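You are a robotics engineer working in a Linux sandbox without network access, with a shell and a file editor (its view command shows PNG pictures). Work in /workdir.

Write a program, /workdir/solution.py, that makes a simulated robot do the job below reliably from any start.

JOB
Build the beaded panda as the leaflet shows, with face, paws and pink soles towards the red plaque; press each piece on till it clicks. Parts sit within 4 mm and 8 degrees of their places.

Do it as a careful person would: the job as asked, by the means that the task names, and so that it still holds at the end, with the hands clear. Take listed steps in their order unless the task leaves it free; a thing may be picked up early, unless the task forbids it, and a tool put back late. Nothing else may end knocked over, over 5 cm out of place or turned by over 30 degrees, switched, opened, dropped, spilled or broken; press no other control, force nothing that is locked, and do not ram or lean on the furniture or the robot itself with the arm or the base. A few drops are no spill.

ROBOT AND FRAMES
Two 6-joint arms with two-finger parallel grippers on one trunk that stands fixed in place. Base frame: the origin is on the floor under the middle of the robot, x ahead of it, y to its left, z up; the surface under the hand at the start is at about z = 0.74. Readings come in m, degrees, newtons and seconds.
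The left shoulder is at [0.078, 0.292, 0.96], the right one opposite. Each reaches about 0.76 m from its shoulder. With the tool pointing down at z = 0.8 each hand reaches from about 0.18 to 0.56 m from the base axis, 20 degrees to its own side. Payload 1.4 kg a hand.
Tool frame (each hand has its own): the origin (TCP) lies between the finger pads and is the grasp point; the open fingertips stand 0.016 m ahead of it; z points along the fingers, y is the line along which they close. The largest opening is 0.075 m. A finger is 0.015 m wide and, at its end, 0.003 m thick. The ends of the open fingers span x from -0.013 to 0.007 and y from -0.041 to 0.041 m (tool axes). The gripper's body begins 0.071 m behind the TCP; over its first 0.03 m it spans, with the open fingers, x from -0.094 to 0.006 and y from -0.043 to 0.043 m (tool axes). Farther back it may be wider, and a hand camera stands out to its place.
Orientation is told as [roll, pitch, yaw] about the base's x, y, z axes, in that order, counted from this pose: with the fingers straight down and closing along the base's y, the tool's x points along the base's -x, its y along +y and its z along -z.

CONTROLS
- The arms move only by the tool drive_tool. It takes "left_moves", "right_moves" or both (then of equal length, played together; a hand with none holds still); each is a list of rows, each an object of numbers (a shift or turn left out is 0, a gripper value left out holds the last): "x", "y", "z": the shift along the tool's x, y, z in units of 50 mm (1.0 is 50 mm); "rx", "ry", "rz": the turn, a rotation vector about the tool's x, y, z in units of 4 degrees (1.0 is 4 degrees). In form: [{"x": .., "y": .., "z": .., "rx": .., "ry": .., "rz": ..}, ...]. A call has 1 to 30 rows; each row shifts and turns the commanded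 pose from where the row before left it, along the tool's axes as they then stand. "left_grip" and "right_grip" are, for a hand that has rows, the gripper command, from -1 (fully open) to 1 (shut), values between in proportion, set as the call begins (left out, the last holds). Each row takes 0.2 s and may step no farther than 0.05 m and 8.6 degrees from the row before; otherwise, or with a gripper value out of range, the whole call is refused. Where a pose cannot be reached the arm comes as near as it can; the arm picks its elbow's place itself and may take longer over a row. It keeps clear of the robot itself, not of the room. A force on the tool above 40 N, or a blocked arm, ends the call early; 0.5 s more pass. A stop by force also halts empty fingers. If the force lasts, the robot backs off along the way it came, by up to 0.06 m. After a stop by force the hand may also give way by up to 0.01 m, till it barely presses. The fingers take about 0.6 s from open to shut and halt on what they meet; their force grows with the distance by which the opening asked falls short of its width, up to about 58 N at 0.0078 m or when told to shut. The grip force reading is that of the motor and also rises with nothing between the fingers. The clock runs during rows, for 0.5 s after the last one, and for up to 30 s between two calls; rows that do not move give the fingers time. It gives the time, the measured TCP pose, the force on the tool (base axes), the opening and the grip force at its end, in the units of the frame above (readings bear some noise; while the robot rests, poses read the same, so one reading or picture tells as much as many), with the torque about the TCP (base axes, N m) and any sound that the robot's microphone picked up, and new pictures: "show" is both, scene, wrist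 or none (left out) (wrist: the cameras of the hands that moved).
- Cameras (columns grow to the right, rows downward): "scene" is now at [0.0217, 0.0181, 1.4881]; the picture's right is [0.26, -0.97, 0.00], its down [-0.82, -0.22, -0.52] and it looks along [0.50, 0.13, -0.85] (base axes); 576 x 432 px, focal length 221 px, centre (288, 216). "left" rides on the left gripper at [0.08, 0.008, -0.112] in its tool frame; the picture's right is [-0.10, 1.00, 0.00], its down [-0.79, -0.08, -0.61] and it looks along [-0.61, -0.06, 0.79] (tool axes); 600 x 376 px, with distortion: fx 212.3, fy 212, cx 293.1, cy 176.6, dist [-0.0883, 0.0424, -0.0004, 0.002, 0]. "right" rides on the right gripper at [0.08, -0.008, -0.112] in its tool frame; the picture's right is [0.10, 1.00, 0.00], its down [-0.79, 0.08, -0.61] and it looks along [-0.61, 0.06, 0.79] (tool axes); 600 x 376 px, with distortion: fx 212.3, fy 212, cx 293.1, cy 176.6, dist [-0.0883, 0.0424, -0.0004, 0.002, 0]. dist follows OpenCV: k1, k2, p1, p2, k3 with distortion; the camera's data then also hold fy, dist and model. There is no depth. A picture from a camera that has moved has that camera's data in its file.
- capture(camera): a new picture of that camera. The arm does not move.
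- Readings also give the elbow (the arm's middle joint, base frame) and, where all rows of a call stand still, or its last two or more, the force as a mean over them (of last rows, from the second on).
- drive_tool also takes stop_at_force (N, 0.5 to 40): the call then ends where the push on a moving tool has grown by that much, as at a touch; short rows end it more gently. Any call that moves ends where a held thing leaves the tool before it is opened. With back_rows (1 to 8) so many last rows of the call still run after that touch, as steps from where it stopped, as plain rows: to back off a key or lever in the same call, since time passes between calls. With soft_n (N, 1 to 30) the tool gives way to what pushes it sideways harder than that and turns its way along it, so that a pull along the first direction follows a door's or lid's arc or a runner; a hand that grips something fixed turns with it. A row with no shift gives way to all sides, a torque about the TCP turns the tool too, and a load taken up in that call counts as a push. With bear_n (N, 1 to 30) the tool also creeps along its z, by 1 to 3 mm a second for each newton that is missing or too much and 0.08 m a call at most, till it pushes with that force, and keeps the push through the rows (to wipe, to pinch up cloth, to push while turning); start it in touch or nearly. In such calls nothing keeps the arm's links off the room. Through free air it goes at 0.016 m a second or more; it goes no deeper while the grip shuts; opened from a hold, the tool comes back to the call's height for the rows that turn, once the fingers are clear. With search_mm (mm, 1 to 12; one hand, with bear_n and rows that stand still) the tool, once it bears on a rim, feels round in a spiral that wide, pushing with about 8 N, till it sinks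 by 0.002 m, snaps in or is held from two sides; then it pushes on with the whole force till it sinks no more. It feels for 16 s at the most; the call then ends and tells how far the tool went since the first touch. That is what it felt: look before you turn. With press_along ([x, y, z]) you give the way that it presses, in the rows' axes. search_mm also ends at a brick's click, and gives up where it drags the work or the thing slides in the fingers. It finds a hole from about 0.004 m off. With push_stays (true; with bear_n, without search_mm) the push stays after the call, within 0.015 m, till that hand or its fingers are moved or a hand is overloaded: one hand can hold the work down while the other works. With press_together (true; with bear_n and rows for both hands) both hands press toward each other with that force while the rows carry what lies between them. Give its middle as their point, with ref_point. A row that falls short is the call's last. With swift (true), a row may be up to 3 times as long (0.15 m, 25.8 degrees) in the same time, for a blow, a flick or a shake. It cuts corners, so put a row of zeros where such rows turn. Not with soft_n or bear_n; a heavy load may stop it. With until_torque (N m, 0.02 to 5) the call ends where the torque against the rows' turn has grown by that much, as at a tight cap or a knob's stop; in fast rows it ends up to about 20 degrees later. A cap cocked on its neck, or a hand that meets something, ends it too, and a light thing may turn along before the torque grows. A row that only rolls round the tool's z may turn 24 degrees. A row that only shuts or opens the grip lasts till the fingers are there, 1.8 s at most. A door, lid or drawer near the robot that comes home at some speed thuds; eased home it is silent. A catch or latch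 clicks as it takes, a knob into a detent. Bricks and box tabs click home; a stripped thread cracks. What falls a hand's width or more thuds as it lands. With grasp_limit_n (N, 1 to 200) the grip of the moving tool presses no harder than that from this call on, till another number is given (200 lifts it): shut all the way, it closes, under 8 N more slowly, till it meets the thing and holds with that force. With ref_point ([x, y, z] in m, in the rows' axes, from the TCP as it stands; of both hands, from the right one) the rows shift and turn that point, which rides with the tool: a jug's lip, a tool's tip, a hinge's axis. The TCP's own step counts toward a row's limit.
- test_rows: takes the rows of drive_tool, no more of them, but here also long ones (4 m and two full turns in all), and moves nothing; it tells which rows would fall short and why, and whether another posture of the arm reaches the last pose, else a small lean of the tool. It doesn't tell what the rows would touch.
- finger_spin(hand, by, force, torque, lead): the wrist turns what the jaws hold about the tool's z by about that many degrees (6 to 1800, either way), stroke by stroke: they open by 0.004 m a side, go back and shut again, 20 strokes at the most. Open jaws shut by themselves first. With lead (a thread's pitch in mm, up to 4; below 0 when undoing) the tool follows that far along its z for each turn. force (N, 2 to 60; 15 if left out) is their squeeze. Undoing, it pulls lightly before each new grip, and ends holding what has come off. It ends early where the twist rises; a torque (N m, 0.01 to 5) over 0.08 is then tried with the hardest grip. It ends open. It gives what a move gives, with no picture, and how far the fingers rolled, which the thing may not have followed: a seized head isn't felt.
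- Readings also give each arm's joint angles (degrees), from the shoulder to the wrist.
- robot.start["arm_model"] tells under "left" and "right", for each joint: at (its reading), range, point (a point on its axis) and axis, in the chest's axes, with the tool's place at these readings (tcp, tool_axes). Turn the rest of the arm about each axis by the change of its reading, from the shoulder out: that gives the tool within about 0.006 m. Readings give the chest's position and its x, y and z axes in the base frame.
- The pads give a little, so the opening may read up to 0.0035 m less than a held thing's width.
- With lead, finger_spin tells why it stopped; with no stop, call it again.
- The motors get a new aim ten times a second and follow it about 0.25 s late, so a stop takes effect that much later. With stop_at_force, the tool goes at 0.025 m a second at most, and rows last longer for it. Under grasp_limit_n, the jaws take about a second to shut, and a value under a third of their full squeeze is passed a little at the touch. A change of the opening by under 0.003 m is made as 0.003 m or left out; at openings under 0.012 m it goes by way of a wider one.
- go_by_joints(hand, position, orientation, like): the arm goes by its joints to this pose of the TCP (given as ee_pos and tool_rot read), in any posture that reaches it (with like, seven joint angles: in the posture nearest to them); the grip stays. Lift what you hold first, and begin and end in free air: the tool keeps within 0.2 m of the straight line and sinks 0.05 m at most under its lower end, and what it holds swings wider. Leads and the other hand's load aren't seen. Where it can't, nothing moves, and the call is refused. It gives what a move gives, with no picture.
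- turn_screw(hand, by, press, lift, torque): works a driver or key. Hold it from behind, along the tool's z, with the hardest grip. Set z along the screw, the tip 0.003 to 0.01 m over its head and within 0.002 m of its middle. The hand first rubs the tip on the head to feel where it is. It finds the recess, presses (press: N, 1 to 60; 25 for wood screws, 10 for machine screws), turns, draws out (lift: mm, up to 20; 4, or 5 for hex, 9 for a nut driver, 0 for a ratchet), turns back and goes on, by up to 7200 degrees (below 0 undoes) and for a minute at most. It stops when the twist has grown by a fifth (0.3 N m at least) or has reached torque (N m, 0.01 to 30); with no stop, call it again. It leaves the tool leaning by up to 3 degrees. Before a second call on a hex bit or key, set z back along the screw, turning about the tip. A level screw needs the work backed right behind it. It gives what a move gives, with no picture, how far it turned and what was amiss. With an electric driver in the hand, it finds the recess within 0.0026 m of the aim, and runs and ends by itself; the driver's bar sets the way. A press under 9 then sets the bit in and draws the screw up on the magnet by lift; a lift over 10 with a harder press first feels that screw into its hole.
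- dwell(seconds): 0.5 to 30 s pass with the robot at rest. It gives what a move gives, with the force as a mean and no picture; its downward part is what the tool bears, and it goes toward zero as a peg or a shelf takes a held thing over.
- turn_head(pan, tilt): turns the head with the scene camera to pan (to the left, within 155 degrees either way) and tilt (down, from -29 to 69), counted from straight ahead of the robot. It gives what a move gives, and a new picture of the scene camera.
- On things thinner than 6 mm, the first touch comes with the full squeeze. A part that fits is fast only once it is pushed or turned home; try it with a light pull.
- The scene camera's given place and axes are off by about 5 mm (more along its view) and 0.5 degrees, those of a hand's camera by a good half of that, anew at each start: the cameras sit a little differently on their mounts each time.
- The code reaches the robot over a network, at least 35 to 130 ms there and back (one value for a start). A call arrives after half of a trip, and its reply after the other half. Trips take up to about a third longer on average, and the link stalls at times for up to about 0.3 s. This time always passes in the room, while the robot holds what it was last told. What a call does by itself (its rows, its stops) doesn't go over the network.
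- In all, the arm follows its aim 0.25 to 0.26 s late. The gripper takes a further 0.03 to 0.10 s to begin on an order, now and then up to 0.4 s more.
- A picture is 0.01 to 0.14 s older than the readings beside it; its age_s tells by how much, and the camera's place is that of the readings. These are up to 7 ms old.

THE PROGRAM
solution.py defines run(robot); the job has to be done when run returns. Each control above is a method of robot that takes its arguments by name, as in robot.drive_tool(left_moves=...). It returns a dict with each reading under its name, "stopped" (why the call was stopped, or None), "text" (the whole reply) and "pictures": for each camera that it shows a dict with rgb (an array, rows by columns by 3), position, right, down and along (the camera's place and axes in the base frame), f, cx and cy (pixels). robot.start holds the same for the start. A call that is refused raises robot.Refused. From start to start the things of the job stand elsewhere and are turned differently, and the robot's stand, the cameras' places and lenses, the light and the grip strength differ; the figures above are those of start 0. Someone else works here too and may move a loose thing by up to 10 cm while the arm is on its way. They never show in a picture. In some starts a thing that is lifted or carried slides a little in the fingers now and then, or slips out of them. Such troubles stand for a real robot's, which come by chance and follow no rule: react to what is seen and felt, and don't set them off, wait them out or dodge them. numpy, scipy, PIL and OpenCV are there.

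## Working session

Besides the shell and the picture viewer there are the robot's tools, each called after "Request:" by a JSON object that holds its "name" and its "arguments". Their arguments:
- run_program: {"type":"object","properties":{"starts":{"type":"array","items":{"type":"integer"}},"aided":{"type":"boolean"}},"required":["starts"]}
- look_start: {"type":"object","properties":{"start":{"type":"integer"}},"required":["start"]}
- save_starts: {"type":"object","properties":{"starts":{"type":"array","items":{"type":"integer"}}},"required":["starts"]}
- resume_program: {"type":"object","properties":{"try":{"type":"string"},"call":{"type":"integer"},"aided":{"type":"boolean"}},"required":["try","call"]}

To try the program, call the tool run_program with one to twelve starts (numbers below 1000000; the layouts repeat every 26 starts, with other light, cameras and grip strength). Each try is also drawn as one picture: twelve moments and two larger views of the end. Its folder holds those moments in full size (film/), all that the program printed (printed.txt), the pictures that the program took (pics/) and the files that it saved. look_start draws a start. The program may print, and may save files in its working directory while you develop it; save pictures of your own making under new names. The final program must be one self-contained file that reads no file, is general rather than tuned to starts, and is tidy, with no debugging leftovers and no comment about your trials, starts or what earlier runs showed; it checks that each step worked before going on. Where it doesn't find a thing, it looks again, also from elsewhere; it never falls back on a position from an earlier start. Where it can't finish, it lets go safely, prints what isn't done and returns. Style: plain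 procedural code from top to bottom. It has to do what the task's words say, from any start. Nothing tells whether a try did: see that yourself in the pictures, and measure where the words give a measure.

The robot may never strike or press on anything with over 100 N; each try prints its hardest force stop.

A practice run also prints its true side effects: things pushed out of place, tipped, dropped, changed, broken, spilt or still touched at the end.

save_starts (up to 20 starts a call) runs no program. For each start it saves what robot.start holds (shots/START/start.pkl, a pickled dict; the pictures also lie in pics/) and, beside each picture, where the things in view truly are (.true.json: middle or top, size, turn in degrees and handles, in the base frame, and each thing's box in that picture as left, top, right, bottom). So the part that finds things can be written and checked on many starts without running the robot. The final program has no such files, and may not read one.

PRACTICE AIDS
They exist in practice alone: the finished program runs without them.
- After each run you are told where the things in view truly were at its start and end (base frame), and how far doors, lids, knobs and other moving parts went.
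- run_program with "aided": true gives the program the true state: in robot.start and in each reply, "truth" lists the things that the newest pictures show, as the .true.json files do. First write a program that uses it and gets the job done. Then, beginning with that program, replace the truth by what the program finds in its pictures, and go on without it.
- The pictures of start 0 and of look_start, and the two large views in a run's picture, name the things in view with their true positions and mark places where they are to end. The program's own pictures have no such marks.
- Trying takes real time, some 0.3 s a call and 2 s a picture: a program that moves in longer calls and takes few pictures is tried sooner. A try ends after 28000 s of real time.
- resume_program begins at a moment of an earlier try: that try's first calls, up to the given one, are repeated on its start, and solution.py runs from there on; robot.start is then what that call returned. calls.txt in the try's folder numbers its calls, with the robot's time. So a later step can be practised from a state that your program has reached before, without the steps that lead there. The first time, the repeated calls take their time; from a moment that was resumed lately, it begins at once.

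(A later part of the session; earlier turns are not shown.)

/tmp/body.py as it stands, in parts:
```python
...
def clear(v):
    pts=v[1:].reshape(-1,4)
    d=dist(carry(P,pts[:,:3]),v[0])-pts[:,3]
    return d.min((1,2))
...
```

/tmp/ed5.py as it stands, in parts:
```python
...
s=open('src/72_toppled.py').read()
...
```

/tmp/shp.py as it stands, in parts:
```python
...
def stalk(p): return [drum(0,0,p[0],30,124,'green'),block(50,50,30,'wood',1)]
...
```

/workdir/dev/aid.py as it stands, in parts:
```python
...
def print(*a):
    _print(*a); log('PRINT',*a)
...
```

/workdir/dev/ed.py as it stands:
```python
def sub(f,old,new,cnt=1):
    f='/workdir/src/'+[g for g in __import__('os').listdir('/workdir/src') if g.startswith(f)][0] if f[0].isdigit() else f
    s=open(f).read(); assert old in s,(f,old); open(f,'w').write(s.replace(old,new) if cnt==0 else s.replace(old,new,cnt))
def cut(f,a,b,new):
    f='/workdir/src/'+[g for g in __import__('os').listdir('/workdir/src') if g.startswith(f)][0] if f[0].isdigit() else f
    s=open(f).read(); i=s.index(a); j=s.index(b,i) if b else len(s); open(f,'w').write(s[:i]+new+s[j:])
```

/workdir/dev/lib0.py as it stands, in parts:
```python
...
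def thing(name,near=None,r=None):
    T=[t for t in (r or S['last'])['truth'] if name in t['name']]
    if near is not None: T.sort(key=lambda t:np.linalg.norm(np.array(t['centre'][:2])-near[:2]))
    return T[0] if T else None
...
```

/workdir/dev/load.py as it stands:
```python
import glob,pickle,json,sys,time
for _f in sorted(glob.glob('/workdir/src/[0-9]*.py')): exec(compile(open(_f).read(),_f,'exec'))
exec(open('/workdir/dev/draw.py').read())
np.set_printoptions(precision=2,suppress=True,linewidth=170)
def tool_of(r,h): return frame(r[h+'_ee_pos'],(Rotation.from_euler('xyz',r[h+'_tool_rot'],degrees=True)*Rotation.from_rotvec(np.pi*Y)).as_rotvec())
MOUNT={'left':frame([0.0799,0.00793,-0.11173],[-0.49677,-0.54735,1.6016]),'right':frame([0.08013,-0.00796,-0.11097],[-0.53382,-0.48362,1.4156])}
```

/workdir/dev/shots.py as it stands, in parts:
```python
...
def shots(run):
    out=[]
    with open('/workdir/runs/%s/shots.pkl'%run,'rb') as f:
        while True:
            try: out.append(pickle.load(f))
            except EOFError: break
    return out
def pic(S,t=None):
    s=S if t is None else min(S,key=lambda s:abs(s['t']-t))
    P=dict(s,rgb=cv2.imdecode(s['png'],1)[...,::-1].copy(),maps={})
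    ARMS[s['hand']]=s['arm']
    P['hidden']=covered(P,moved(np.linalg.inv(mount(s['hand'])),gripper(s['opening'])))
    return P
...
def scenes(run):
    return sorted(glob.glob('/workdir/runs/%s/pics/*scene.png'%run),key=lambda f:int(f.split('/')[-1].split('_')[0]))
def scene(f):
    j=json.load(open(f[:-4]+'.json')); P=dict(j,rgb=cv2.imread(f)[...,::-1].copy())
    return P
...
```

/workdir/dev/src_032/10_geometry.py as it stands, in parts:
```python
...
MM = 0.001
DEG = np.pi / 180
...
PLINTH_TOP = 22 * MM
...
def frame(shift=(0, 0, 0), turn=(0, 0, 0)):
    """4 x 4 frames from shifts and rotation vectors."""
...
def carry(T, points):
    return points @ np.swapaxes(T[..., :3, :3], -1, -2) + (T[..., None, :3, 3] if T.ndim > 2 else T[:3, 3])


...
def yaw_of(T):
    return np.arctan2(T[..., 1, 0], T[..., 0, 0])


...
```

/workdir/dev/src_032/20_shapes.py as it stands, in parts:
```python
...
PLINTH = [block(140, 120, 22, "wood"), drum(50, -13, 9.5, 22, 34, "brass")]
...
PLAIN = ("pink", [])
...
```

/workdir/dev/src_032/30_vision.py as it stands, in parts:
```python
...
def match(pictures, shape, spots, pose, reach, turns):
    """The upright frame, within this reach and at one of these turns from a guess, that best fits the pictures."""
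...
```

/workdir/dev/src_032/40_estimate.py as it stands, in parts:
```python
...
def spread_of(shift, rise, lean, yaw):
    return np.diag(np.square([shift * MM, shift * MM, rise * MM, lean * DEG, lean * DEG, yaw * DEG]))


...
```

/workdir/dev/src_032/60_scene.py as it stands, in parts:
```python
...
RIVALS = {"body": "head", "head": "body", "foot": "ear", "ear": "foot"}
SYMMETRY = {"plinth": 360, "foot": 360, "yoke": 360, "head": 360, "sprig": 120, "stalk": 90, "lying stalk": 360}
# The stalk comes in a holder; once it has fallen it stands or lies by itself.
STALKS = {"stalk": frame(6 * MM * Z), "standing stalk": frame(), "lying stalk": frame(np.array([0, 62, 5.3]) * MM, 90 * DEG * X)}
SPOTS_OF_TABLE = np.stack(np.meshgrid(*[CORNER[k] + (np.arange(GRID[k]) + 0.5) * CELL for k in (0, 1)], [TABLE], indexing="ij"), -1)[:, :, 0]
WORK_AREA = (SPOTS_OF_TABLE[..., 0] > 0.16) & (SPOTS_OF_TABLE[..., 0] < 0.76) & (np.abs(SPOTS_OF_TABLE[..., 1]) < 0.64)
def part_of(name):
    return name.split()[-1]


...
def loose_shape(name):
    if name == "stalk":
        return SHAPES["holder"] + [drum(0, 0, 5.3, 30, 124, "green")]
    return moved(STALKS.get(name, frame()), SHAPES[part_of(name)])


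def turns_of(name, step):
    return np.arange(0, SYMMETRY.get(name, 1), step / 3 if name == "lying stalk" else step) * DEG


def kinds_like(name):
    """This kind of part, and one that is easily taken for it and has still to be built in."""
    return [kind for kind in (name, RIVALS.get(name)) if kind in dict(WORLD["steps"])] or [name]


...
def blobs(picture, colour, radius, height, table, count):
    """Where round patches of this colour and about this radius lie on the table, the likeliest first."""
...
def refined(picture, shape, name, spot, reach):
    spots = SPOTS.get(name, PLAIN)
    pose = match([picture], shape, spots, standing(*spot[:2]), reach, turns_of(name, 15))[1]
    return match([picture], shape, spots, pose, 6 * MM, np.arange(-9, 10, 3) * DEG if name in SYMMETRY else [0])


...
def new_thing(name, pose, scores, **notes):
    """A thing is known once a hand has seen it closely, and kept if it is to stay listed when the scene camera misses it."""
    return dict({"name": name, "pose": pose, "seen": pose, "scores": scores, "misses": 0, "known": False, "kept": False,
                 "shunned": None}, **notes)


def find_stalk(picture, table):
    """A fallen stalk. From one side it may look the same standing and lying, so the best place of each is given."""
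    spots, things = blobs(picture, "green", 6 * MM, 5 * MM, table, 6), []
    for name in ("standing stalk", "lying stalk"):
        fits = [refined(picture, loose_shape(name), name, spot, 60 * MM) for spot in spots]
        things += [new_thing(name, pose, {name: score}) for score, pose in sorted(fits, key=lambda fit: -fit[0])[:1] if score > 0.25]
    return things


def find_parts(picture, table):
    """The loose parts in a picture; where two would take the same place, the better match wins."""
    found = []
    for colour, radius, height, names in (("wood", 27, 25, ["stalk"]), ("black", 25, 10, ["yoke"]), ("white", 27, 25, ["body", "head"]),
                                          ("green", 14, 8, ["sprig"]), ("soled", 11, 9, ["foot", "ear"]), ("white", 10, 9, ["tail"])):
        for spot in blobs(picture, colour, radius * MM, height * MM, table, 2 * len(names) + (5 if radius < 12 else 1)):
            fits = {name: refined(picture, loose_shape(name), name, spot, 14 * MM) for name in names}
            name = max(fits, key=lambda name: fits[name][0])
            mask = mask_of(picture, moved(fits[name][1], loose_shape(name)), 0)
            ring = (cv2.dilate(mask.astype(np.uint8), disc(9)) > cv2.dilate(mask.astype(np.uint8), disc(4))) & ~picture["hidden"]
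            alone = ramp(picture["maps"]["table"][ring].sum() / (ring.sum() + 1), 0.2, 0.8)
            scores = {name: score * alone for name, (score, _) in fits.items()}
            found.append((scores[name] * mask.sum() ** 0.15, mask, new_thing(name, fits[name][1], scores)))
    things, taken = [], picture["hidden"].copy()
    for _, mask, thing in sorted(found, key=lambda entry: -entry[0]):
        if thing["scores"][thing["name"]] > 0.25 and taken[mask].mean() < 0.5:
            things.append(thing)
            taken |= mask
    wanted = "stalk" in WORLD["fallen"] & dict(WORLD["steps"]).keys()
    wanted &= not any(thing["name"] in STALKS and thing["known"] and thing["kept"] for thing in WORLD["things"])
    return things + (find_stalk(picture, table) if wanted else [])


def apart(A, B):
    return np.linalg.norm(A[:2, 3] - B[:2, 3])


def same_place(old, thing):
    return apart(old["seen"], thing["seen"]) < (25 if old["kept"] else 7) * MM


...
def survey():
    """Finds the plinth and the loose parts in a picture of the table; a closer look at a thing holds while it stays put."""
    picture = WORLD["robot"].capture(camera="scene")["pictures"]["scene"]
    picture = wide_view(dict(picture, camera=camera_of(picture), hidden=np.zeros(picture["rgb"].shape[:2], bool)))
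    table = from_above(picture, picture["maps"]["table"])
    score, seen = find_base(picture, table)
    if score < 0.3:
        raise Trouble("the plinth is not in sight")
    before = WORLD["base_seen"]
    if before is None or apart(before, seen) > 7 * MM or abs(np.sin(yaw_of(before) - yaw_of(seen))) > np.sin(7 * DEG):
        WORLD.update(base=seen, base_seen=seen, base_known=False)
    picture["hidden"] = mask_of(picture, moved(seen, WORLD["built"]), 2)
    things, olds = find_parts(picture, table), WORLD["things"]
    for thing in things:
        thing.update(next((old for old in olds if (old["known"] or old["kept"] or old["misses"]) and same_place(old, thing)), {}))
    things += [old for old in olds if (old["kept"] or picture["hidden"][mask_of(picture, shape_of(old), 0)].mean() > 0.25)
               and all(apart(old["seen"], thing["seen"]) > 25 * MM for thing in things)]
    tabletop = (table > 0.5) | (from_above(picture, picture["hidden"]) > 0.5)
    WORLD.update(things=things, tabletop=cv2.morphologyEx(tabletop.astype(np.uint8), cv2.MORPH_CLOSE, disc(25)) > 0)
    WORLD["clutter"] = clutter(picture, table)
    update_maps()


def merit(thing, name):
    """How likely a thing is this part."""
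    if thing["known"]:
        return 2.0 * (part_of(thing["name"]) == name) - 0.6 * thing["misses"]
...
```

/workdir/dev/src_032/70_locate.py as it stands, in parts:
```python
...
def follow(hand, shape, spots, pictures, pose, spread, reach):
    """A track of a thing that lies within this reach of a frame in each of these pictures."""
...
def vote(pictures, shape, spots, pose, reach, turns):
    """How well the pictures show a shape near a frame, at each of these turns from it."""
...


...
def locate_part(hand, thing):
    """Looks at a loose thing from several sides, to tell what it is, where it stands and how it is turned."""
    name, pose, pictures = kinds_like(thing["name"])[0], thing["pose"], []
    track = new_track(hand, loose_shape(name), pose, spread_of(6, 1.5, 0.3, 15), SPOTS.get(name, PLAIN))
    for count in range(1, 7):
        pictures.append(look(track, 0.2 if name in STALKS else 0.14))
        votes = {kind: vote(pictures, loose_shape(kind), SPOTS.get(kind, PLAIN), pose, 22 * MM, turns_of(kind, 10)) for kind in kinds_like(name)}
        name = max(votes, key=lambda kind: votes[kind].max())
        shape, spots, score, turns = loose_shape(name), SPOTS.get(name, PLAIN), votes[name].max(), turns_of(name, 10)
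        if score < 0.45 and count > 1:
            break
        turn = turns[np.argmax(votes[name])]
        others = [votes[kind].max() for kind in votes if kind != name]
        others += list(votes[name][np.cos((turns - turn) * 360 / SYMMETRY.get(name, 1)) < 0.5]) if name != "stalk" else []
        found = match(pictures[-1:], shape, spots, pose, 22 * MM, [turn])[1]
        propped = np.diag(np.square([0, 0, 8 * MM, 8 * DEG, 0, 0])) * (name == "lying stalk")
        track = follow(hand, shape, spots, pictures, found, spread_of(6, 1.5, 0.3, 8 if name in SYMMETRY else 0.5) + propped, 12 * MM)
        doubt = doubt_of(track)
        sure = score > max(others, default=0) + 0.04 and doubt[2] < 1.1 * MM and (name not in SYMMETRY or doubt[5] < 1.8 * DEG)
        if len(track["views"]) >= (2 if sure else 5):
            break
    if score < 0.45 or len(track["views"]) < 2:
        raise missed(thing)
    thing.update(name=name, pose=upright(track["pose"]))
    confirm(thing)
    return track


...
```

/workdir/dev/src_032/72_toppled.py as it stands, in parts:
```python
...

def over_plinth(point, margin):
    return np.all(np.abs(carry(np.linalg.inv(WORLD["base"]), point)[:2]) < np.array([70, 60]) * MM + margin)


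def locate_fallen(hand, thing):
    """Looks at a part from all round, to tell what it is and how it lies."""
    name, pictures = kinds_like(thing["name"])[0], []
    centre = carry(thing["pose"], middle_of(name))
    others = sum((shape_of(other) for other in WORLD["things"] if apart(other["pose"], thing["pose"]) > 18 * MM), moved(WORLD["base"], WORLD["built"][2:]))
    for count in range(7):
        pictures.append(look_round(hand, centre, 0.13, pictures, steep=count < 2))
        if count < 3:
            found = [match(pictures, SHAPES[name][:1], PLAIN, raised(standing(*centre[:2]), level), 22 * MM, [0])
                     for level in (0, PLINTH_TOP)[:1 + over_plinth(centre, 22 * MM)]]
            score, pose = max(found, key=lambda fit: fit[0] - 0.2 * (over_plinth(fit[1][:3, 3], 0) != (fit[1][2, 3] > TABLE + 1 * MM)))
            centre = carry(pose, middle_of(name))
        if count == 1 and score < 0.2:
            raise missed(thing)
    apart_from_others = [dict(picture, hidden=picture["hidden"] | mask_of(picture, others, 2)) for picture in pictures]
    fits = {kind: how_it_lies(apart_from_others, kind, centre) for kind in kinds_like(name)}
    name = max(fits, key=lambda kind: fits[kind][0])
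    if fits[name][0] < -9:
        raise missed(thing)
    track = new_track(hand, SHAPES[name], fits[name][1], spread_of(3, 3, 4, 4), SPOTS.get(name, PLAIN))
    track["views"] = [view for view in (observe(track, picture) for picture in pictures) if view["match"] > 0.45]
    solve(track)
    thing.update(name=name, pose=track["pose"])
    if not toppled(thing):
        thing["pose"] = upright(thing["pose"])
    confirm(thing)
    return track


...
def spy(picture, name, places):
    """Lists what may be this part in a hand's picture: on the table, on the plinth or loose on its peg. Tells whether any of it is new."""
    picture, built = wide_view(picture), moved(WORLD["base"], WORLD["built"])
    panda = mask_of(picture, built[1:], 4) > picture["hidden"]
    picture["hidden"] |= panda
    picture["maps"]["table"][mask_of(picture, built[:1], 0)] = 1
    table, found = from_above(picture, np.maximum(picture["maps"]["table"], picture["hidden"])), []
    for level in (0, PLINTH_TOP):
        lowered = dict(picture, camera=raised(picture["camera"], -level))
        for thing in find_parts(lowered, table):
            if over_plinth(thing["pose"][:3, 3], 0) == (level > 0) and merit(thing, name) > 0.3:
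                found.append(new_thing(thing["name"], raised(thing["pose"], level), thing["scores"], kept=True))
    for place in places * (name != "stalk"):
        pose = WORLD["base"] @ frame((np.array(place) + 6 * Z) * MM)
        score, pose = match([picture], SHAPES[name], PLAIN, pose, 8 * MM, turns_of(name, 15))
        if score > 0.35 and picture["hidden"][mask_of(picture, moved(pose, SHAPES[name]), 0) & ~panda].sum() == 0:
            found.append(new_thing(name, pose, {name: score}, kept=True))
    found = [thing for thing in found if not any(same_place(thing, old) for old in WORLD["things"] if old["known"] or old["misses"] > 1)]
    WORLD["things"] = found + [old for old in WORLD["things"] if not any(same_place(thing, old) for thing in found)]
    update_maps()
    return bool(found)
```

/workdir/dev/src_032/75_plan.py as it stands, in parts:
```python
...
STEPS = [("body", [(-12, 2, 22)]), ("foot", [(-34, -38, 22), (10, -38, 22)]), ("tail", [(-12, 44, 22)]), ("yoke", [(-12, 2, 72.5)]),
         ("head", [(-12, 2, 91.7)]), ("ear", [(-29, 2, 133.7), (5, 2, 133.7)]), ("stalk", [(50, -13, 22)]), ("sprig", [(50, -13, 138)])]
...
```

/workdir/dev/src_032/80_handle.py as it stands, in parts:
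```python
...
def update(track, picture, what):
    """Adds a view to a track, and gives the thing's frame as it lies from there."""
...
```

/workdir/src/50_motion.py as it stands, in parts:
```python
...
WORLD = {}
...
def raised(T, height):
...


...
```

```bash
cd /workdir; python - <<'E'
exec(open('dev/ed.py').read())
cut('60','SYMMETRY = ','SPOTS_OF_TABLE =','''# The stalk comes in a holder; once it has fallen it stands by itself, or lies flat or with one end propped up.
LYING = {kind + " stalk": frame((5.3 + 62 * abs(np.sin(slant * DEG))) * MM * Z, (90 + slant) * DEG * X) @ frame(-62 * MM * Z)
         for kind, slant in (("lying", 0), ("rising", -12), ("drooping", 12))}
STALKS = {"stalk": frame(6 * MM * Z), "standing stalk": frame(), **LYING}
SYMMETRY = {"plinth": 360, "foot": 360, "yoke": 360, "head": 360, "sprig": 120, "stalk": 90, **dict.fromkeys(LYING, 360)}
''')
sub('60','step / 3 if name == "lying stalk" else step','step / 3 if name in LYING else step')
sub('60','''    """This kind of part, and one that is easily taken for it and has still to be built in."""
''','''    """This kind of part, and what is easily taken for it and has still to be built in."""
    if name in LYING:
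        return list(LYING)
''')
cut('60','def find_stalk','def find_parts','''def over_plinth(point, margin=0):
    return np.all(np.abs(carry(np.linalg.inv(WORLD["base"]), point)[:2]) < np.array([70, 60]) * MM + margin)


def find_stalk(picture, table):
    """A fallen stalk. From one side it may look the same standing and lying, on the plinth or beside it, so the best place of each is given."""
    spots, things = blobs(picture, "green", 6 * MM, 5 * MM, table, 6), []
    for name in ("standing stalk", "lying stalk"):
        beside = [refined(picture, loose_shape(name), name, spot, 60 * MM) for spot in spots]
        on = [match([picture], loose_shape(name), PLAIN, raised(WORLD["base"], PLINTH_TOP), 70 * MM, turns_of(name, 15))]
        for fits in (beside, [fit for fit in on if over_plinth(fit[1][:3, 3])]):
            things += [new_thing(name, pose, {name: score}) for score, pose in sorted(fits, key=lambda fit: -fit[0])[:1] if score > 0.3]
    return things


''')
cut('72','def over_plinth','def locate_fallen','')
sub('72','over_plinth(fit[1][:3, 3], 0)','over_plinth(fit[1][:3, 3])')
sub('70','(name == "lying stalk")','(name in LYING)')
cut('72','    for level in (0, PLINTH_TOP):\n        lowered','    for place in places *','''    for level in (0, PLINTH_TOP):
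        lowered = dict(picture, camera=raised(picture["camera"], -level))
        found += [dict(new_thing(thing["name"], raised(thing["pose"], level), thing["scores"]), kept=True) for thing in find_parts(lowered, table)
                  if over_plinth(thing["pose"][:3, 3]) == (level > 0) and merit(thing, name) > 0.3]
    if stalk_is_missing():
        found += [dict(thing, kept=True) for thing in find_stalk(picture, table)]
''')
cut('60','    wanted = "stalk" in','def apart','''    return things


def stalk_is_missing():
    placed = any(thing["name"] in STALKS and thing["known"] and thing["kept"] for thing in WORLD["things"])
    return "stalk" in WORLD["fallen"] & dict(WORLD["steps"]).keys() and not placed


''')
sub('60','''    things, olds = find_parts(picture, table), WORLD["things"]
''','''    things, olds = find_parts(picture, table) + (find_stalk(picture, table) if stalk_is_missing() else []), WORLD["things"]
''')
sub('60','''    return apart(old["seen"], thing["seen"]) < (25 if old["kept"] else 7) * MM''',
'''    twins = old["name"] in STALKS and (abs(old["seen"][2, 3] - thing["seen"][2, 3]) > 10 * MM or (old["name"] in LYING) != (thing["name"] in LYING))
    return apart(old["seen"], thing["seen"]) < (25 if old["kept"] else 7) * MM and (old["known"] or not twins)''')
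sub('70','''        others = [votes[kind].max() for kind in votes if kind != name]''','''        others = [votes[kind].max() for kind in votes if part_of(kind) != part_of(name)]''')
E
grep -n "kinds_like" src/*.py | cut -c1-170; cat > /tmp/t7.py <<'E'
exec(open('dev/shots.py').read())
class R:
    def __init__(s,f): s.f=f
    def capture(s,camera): return {'pictures':{'scene':scene(s.f)}}
for run,k in (('032_start21',-2),('032_start15',-12),('032_start15',-14)):
    WORLD.clear(); WORLD.update(steps=STEPS[-2:],built=PLINTH,fallen={'stalk'},things=[],base_seen=None,hand='left',robot=R(scenes(run)[k])); survey()
    print(run,['%s %s %.2f'%(t['name'],(t['pose'][:3,3]*1e3).round(),max(t['scores'].values())) for t in WORLD['things'] if ' ' in t['name']])
S=shots('032_start21'); P=[pic(s) for s in S if 578<s['t']<594 or 602<s['t']<618]; pose=[t for t in WORLD['things']][0]
WORLD.update(things=[],base_seen=None,robot=R(scenes('032_start21')[-2])); survey(); pose=[t for t in WORLD['things'] if t['name']=='lying stalk'][0]['pose']
for p in P: print({k:round(vote([p],loose_shape(k),PLAIN,pose,22*MM,turns_of(k,10)).max(),2) for k in LYING})
E
OMP_NUM_THREADS=1 python /tmp/t7.py
```

```text
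src/60_scene.py:34:def kinds_like(name):
src/60_scene.py:212:    return score + 0.5 * (score - thing["scores"].get(kinds_like(name)[-1], score)) - 0.3 * thing["misses"]
src/70_locate.py:89:    name, pose, pictures = kinds_like(thing["name"])[0], thing["pose"], []
src/70_locate.py:93:        votes = {kind: vote(pictures, loose_shape(kind), SPOTS.get(kind, PLAIN), pose, 22 * MM, turns_of(kind, 10)) for kind in kinds_like(name)}
src/72_toppled.py:133:    name, pictures = kinds_like(thing["name"])[0], []
src/72_toppled.py:146:    fits = {kind: how_it_lies(apart_from_others, kind, centre) for kind in kinds_like(name)}
032_start21 ['lying stalk [639.  67. 740.] 0.68']
032_start15 ['standing stalk [588. 108. 740.] 0.48', 'standing stalk [567. 105. 762.] 0.63', 'lying stalk [635. 116. 740.] 0.73', 'lying stalk [607. 112. 762.] 0.58']
032_start15 ['standing stalk [590. 101. 740.] 0.60', 'standing stalk [574. 100. 762.] 0.37', 'lying stalk [646. 109. 740.] 0.75']
{'lying stalk': np.float64(0.71), 'rising stalk': np.float64(0.79), 'drooping stalk': np.float64(0.8)}
{'lying stalk': np.float64(0.8), 'rising stalk': np.float64(0.77), 'drooping stalk': np.float64(0.76)}
{'lying stalk': np.float64(0.73), 'rising stalk': np.float64(0.74), 'drooping stalk': np.float64(0.73)}
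{'lying stalk': np.float64(0.74), 'rising stalk': np.float64(0.74), 'drooping stalk': np.float64(0.76)}
```

```bash
cd /workdir; cat > /tmp/t7.py <<'E'
exec(open('dev/shots.py').read())
class R:
    def __init__(s,f): s.f=f
    def capture(s,camera): return {'pictures':{'scene':scene(s.f)}}
def scene_at(run,t):
    ts=[float(l[:7]) for l in open('runs/%s/out.txt'%run) if l[7:].startswith(('survey','DROPPED'))]
    return scenes(run)[int(np.argmin(np.abs(np.array(ts)-t)))+len(scenes(run))-len(ts)]
for run,t in (('032_start15',622),('032_start15',694),('032_start21',528)):
    WORLD.clear(); WORLD.update(steps=STEPS[-2:],built=PLINTH,fallen={'stalk'},things=[],base_seen=None,hand='left',robot=R(scene_at(run,t))); survey()
    print(run,WORLD['base'][:2,3],['%s %s %.2f'%(t['name'],(t['pose'][:3,3]*1e3).round(),max(t['scores'].values())) for t in WORLD['things'] if ' ' in t['name']])
pose=[t for t in WORLD['things'] if t['name']=='lying stalk'][0]['pose']
S=shots('032_start21'); P=[pic(s) for s in S if 529<s['t']<594 and s['hand']=='left']; print([round(p['t']) for p in P])
for k in LYING:
    sh=loose_shape(k); v=vote(P,sh,PLAIN,pose,22*MM,turns_of(k,10)); turn=turns_of(k,10)[v.argmax()]
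    f=match(P[-1:],sh,PLAIN,pose,22*MM,[turn])[1]
    tr=follow('left',sh,PLAIN,P,f,spread_of(6,1.5,0.3,8)+np.diag(np.square([0,0,8*MM,8*DEG,0,0])),12*MM); T=tr['pose']@STALKS[k]
    print(k,'%.2f'%v.max(),[round(float(w['match']),2) for w in tr['views']],carry(T,62*MM*Z)*1e3,'tilt %.0f'%(np.arccos(T[2,2])/DEG),'yaw %.0f'%(yaw_of(T)/DEG))
E
OMP_NUM_THREADS=1 python /tmp/t7.py
```

```text
032_start15 [0.53 0.17] ['standing stalk [567. 130. 740.] 0.64', 'standing stalk [546. 126. 762.] 0.54', 'lying stalk [617. 142. 740.] 0.61', 'lying stalk [581. 135. 762.] 0.50']
032_start15 [0.53 0.17] ['standing stalk [573. 125. 740.] 0.51', 'lying stalk [617. 135. 740.] 0.69']
032_start21 [0.51 0.1 ] ['lying stalk [639.  67. 740.] 0.68']
[532, 539, 546, 550, 554, 558, 561, 565, 586, 593]
lying stalk 0.30 [0.84, 0.9, 0.9, 1.0, 1.0, 0.94, 0.95, 0.91, 0.93] [610.73  70.   760.06] tilt 76 yaw -110
rising stalk 0.51 [0.8, 0.9, 0.97, 1.0, 1.0, 0.98, 0.93, 0.93, 0.93] [612.21  68.02 759.7 ] tilt 76 yaw -110
drooping stalk 0.52 [0.91, 1.0, 0.98, 1.0, 1.0, 1.0, 1.0, 0.93, 1.0] [615.78  66.73 758.98] tilt 104 yaw 70
```

```bash
cd /workdir; python - <<'E'
exec(open('dev/ed.py').read())
sub('70','for kind in votes if part_of(kind) != part_of(name)]','for kind in votes if kind != name]')
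E
for r in 032_start19 032_start22; do echo $r; python - $r <<'E'
import sys,re
L=open('/workdir/runs/%s/out.txt'%sys.argv[1]).read().split('\n'); out=[]
for i,l in enumerate(L):
    w=re.sub(' +',' ',l[7:]).strip()
    if w.startswith('load foot'): out=[l[:6]+' '+w[:150]]
    elif w.startswith('sink to -2'): out.append('%s'%w.split('off')[1].split(']')[0].split()[-1])
    elif w.startswith('press moved'): out.append('P')
    elif 'does not go on' in w or w.startswith('PRESSED') and out: print(' '.join(out),w[:12]); out=[]
    elif w.startswith(('FALLEN','located')) and 'foot' in w[:22]: last=l[:6]+' '+re.sub(r'\[\(.*\)\]|doubt \[[^]]*\]','',w)
    elif w.startswith('plan foot') and 'None' not in w and 'last' in dir() and last: print('  ',last[:130],'|',w[10:60]); last=None
E
done
```

```text
032_start19
0.1 P P P PRESSED ON [
    182.9 located left foot [467.6 353.7 739.5] yaw -107.1   TRUE-est [6.4 6.3 0.5] yaw -1.9 tilt 0 | left 4.7 (10, -38, 22) grasp [-17.1 30. ] [ 10. -3
    390.5 located left foot [296.7 149.7 740.3] yaw -98.0   TRUE-est [ 4.3 9.3 -6.3] yaw 177.0 tilt 125 | left 6.2 (10, -38, 22) grasp [-60. 40.] [ 10. -38.
    682.1 located right foot [ 307.8 -177. 739.8] yaw 55.2   TRUE-est [ 8.2 7. -5.8] yaw 177.8 tilt 125 | right 6.7 (10, -38, 22) grasp [120. 40.] [ 10. -38
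    812.6 located right foot [298.8 -86.3 740.7] yaw 30.2   TRUE-est [ 8.2 7.3 -6.7] yaw 176.8 tilt 125 | right 5.1 (10, -38, 22) grasp [120.2 40. ] [ 10. -
    936.7 located left foot [362.1 100.6 740.2] yaw 111.2   TRUE-est [ 4.9 7.4 -0.2] yaw -3.2 tilt 0 | left 5.5 (10, -38, 22) grasp [60. 30.] [ 10. -38. 
   1058.7 located left foot [396.8 68.5 740.6] yaw -33.6   TRUE-est [ 6.2 8.5 -0.6] yaw 0.6 tilt 0 | left 6.6 (10, -38, 22) grasp [56.4 30. ] [ 10. -38
1080.2 load foot w 22.2 shift(tool) [-0.6 0.2 0.1] turn(tool) [-0.2 0.1 -0.3] match 1.00 n 18 TRUE-est [ 5.1 9.3 -0.6] yaw -0.1 tilt 0 13.8 0.2 P P PRESSED ON [
   1413.6 located left foot [405.9 78.8 739.8] yaw -125.1   TRUE-est [ 5.1 9.2 -4.8] yaw -178.9 tilt 113 | left 4.7 (-34, -38, 22) grasp [-35.1 30. ] [-34. -
1437.3 load foot w 21.1 shift(tool) [-1.8 0. -0. ] turn(tool) [0.2 0.1 0.4] match 0.89 n 18 TRUE-est [ 3. 11. 0.2] yaw -176.9 tilt 95 6.8 7.6 5.8 5.6 6.5 7. 4.3 P P 7.2 4.1 3.8 P P PRINT the fo
   1652.4 located left foot [462.9 589.8 739.5] yaw -53.9   TRUE-est [ 5.1 6.2 -5.5] yaw 175.9 tilt 125 | left 3.4 (-34, -38, 22) grasp [36.1 30. ] [-34. -3
1672.4 load foot w 22.6 shift(tool) [-1.5 0.8 -0.1] turn(tool) [ 1.8 -0. 3.1] match 1.00 n 19 TRUE-est [ 3.1 6.6 -4.9] yaw 176.7 tilt 118 6.5 P P 6.4 5.7 6. 6.4 6.4 4.5 P P 6.1 3.9 3.4 P P PRINT the fo
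032_start22
-0.5 P P P P PRESSED ON [
    374.3 located left foot [459.1 24.1 739.6] yaw 60.1   TRUE-est [ 7.9 -0.1 0.4] yaw -1.1 tilt 0 | left 5.0 (-34, -38, 22) grasp [-60. 0.] [-34. -38.
    460.6 located left foot [352.1 57.5 739.8] yaw 29.9   TRUE-est [ 7.9 -0.5 0.2] yaw 0.1 tilt 0 | left 5.0 (-34, -38, 22) grasp [-60.1 0. ] [-34. -3
    580.3 located left foot [348.4 57.7 740. ] yaw 31.0   TRUE-est [8.6 0.3 0. ] yaw -1.0 tilt 0 | left 5.0 (-34, -38, 22) grasp [-59. 0.] [-34. -38.
 600.9 load foot w 22.3 shift(tool) [0.3 0.2 0.1] turn(tool) [ 0. 0. -0.1] match 1.00 n 19 TRUE-est [ 7.4 -1.2 -0.7] yaw -0.7 tilt 1 -0.1 P P P P P P 5.2 -0.3 5.7 -0.1 5.8 7. 8.7 5.4 5.7 P P P P P P PRINT the fo
    870.0 located left foot [399.4 68.7 740.9] yaw 135.5   TRUE-est [ 7.6 -0.7 -0.9] yaw -0.5 tilt 0 | left 5.3 (-34, -38, 22) grasp [45.5 0. ] [-34. -38
 893.2 load foot w 22.3 shift(tool) [0.4 0.2 0. ] turn(tool) [-0. -0. 0.2] match 1.00 n 18 TRUE-est [ 8.4 0.4 -0. ] yaw -0.3 tilt 0 0.5 P P P P P P 5.2 8.8 5.3 7.2 6. 6.5 6. 10.1 0.3 P P P P P P PRINT the fo
   1161.0 located left foot [321.4 -38.3 740.2] yaw -30.6   TRUE-est [ 7.6 0.3 -0.2] yaw 0.6 tilt 0 | left 6.4 (-34, -38, 22) grasp [-135.6 10. ] [-34. 
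1181.8 load foot w 22.3 shift(tool) [-0.4 0.2 -0.1] turn(tool) [-0. -0. -0.1] match 0.94 n 18 TRUE-est [ 6.9 1. -1.9] yaw 0.8 tilt 0 0.1 P P P P P P -0.5 6.2 6.1 -0.4 6.4 6.2 6.4 6. 0.3 P P P PRESSED ON [
   1473.2 located right foot [ 564.9 -237.9 738.6] yaw -38.2   TRUE-est [9.1 1.9 1.4] yaw 0.2 tilt 0 | left 6.0 (10, -38, 22) grasp [-90. 0.] [ 10. -38. 
   1596.1 located left foot [353.7 62.5 740.2] yaw -2.1   TRUE-est [ 9.3 0.5 -0.2] yaw 0.1 tilt 0 | left 5.0 (10, -38, 22) grasp [-92.1 0. ] [ 10. -38
1622.9 load foot w 22.3 shift(tool) [-1. 0.2 -0.2] turn(tool) [-0. -0. 0.1] match 1.00 n 18 TRUE-est [ 7.5 -0.5 -0.9] yaw 0.5 tilt 0 0.8 P P P PRESSED ON [
```

```bash
cd /workdir && ls src dev && wc src/*.py && ls runs | tail -5
```

```text
dev:
aid.py
brief.py
cases.py
cases029.pkl
data.py
draw.py
e3.py
e4.py
e5.py
e6.py
e7.py
ed.py
layouts.pkl
lib0.py
load.py
mont.py
pl0.py
presses.py
shots.py
slips.py
src_023
src_030
src_032
t_orient.py
toppled.pkl
vis0.py
world.py

src:
10_geometry.py
20_shapes.py
30_vision.py
40_estimate.py
50_motion.py
60_scene.py
70_locate.py
72_toppled.py
75_plan.py
80_handle.py
90_main.py
   111    567   4014 src/10_geometry.py
   108    787   5445 src/20_shapes.py
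   296   2130  16149 src/30_vision.py
   118    724   5812 src/40_estimate.py
   244   1337  10906 src/50_motion.py
   212   1563  12469 src/60_scene.py
   149   1008   8329 src/70_locate.py
   185   1500  11691 src/72_toppled.py
   210   1785  12750 src/75_plan.py
   242   1358  10851 src/80_handle.py
   161    744   6723 src/90_main.py
  2036  13503 105139 total
032_start19
032_start20
032_start21
032_start22
032_start23
```

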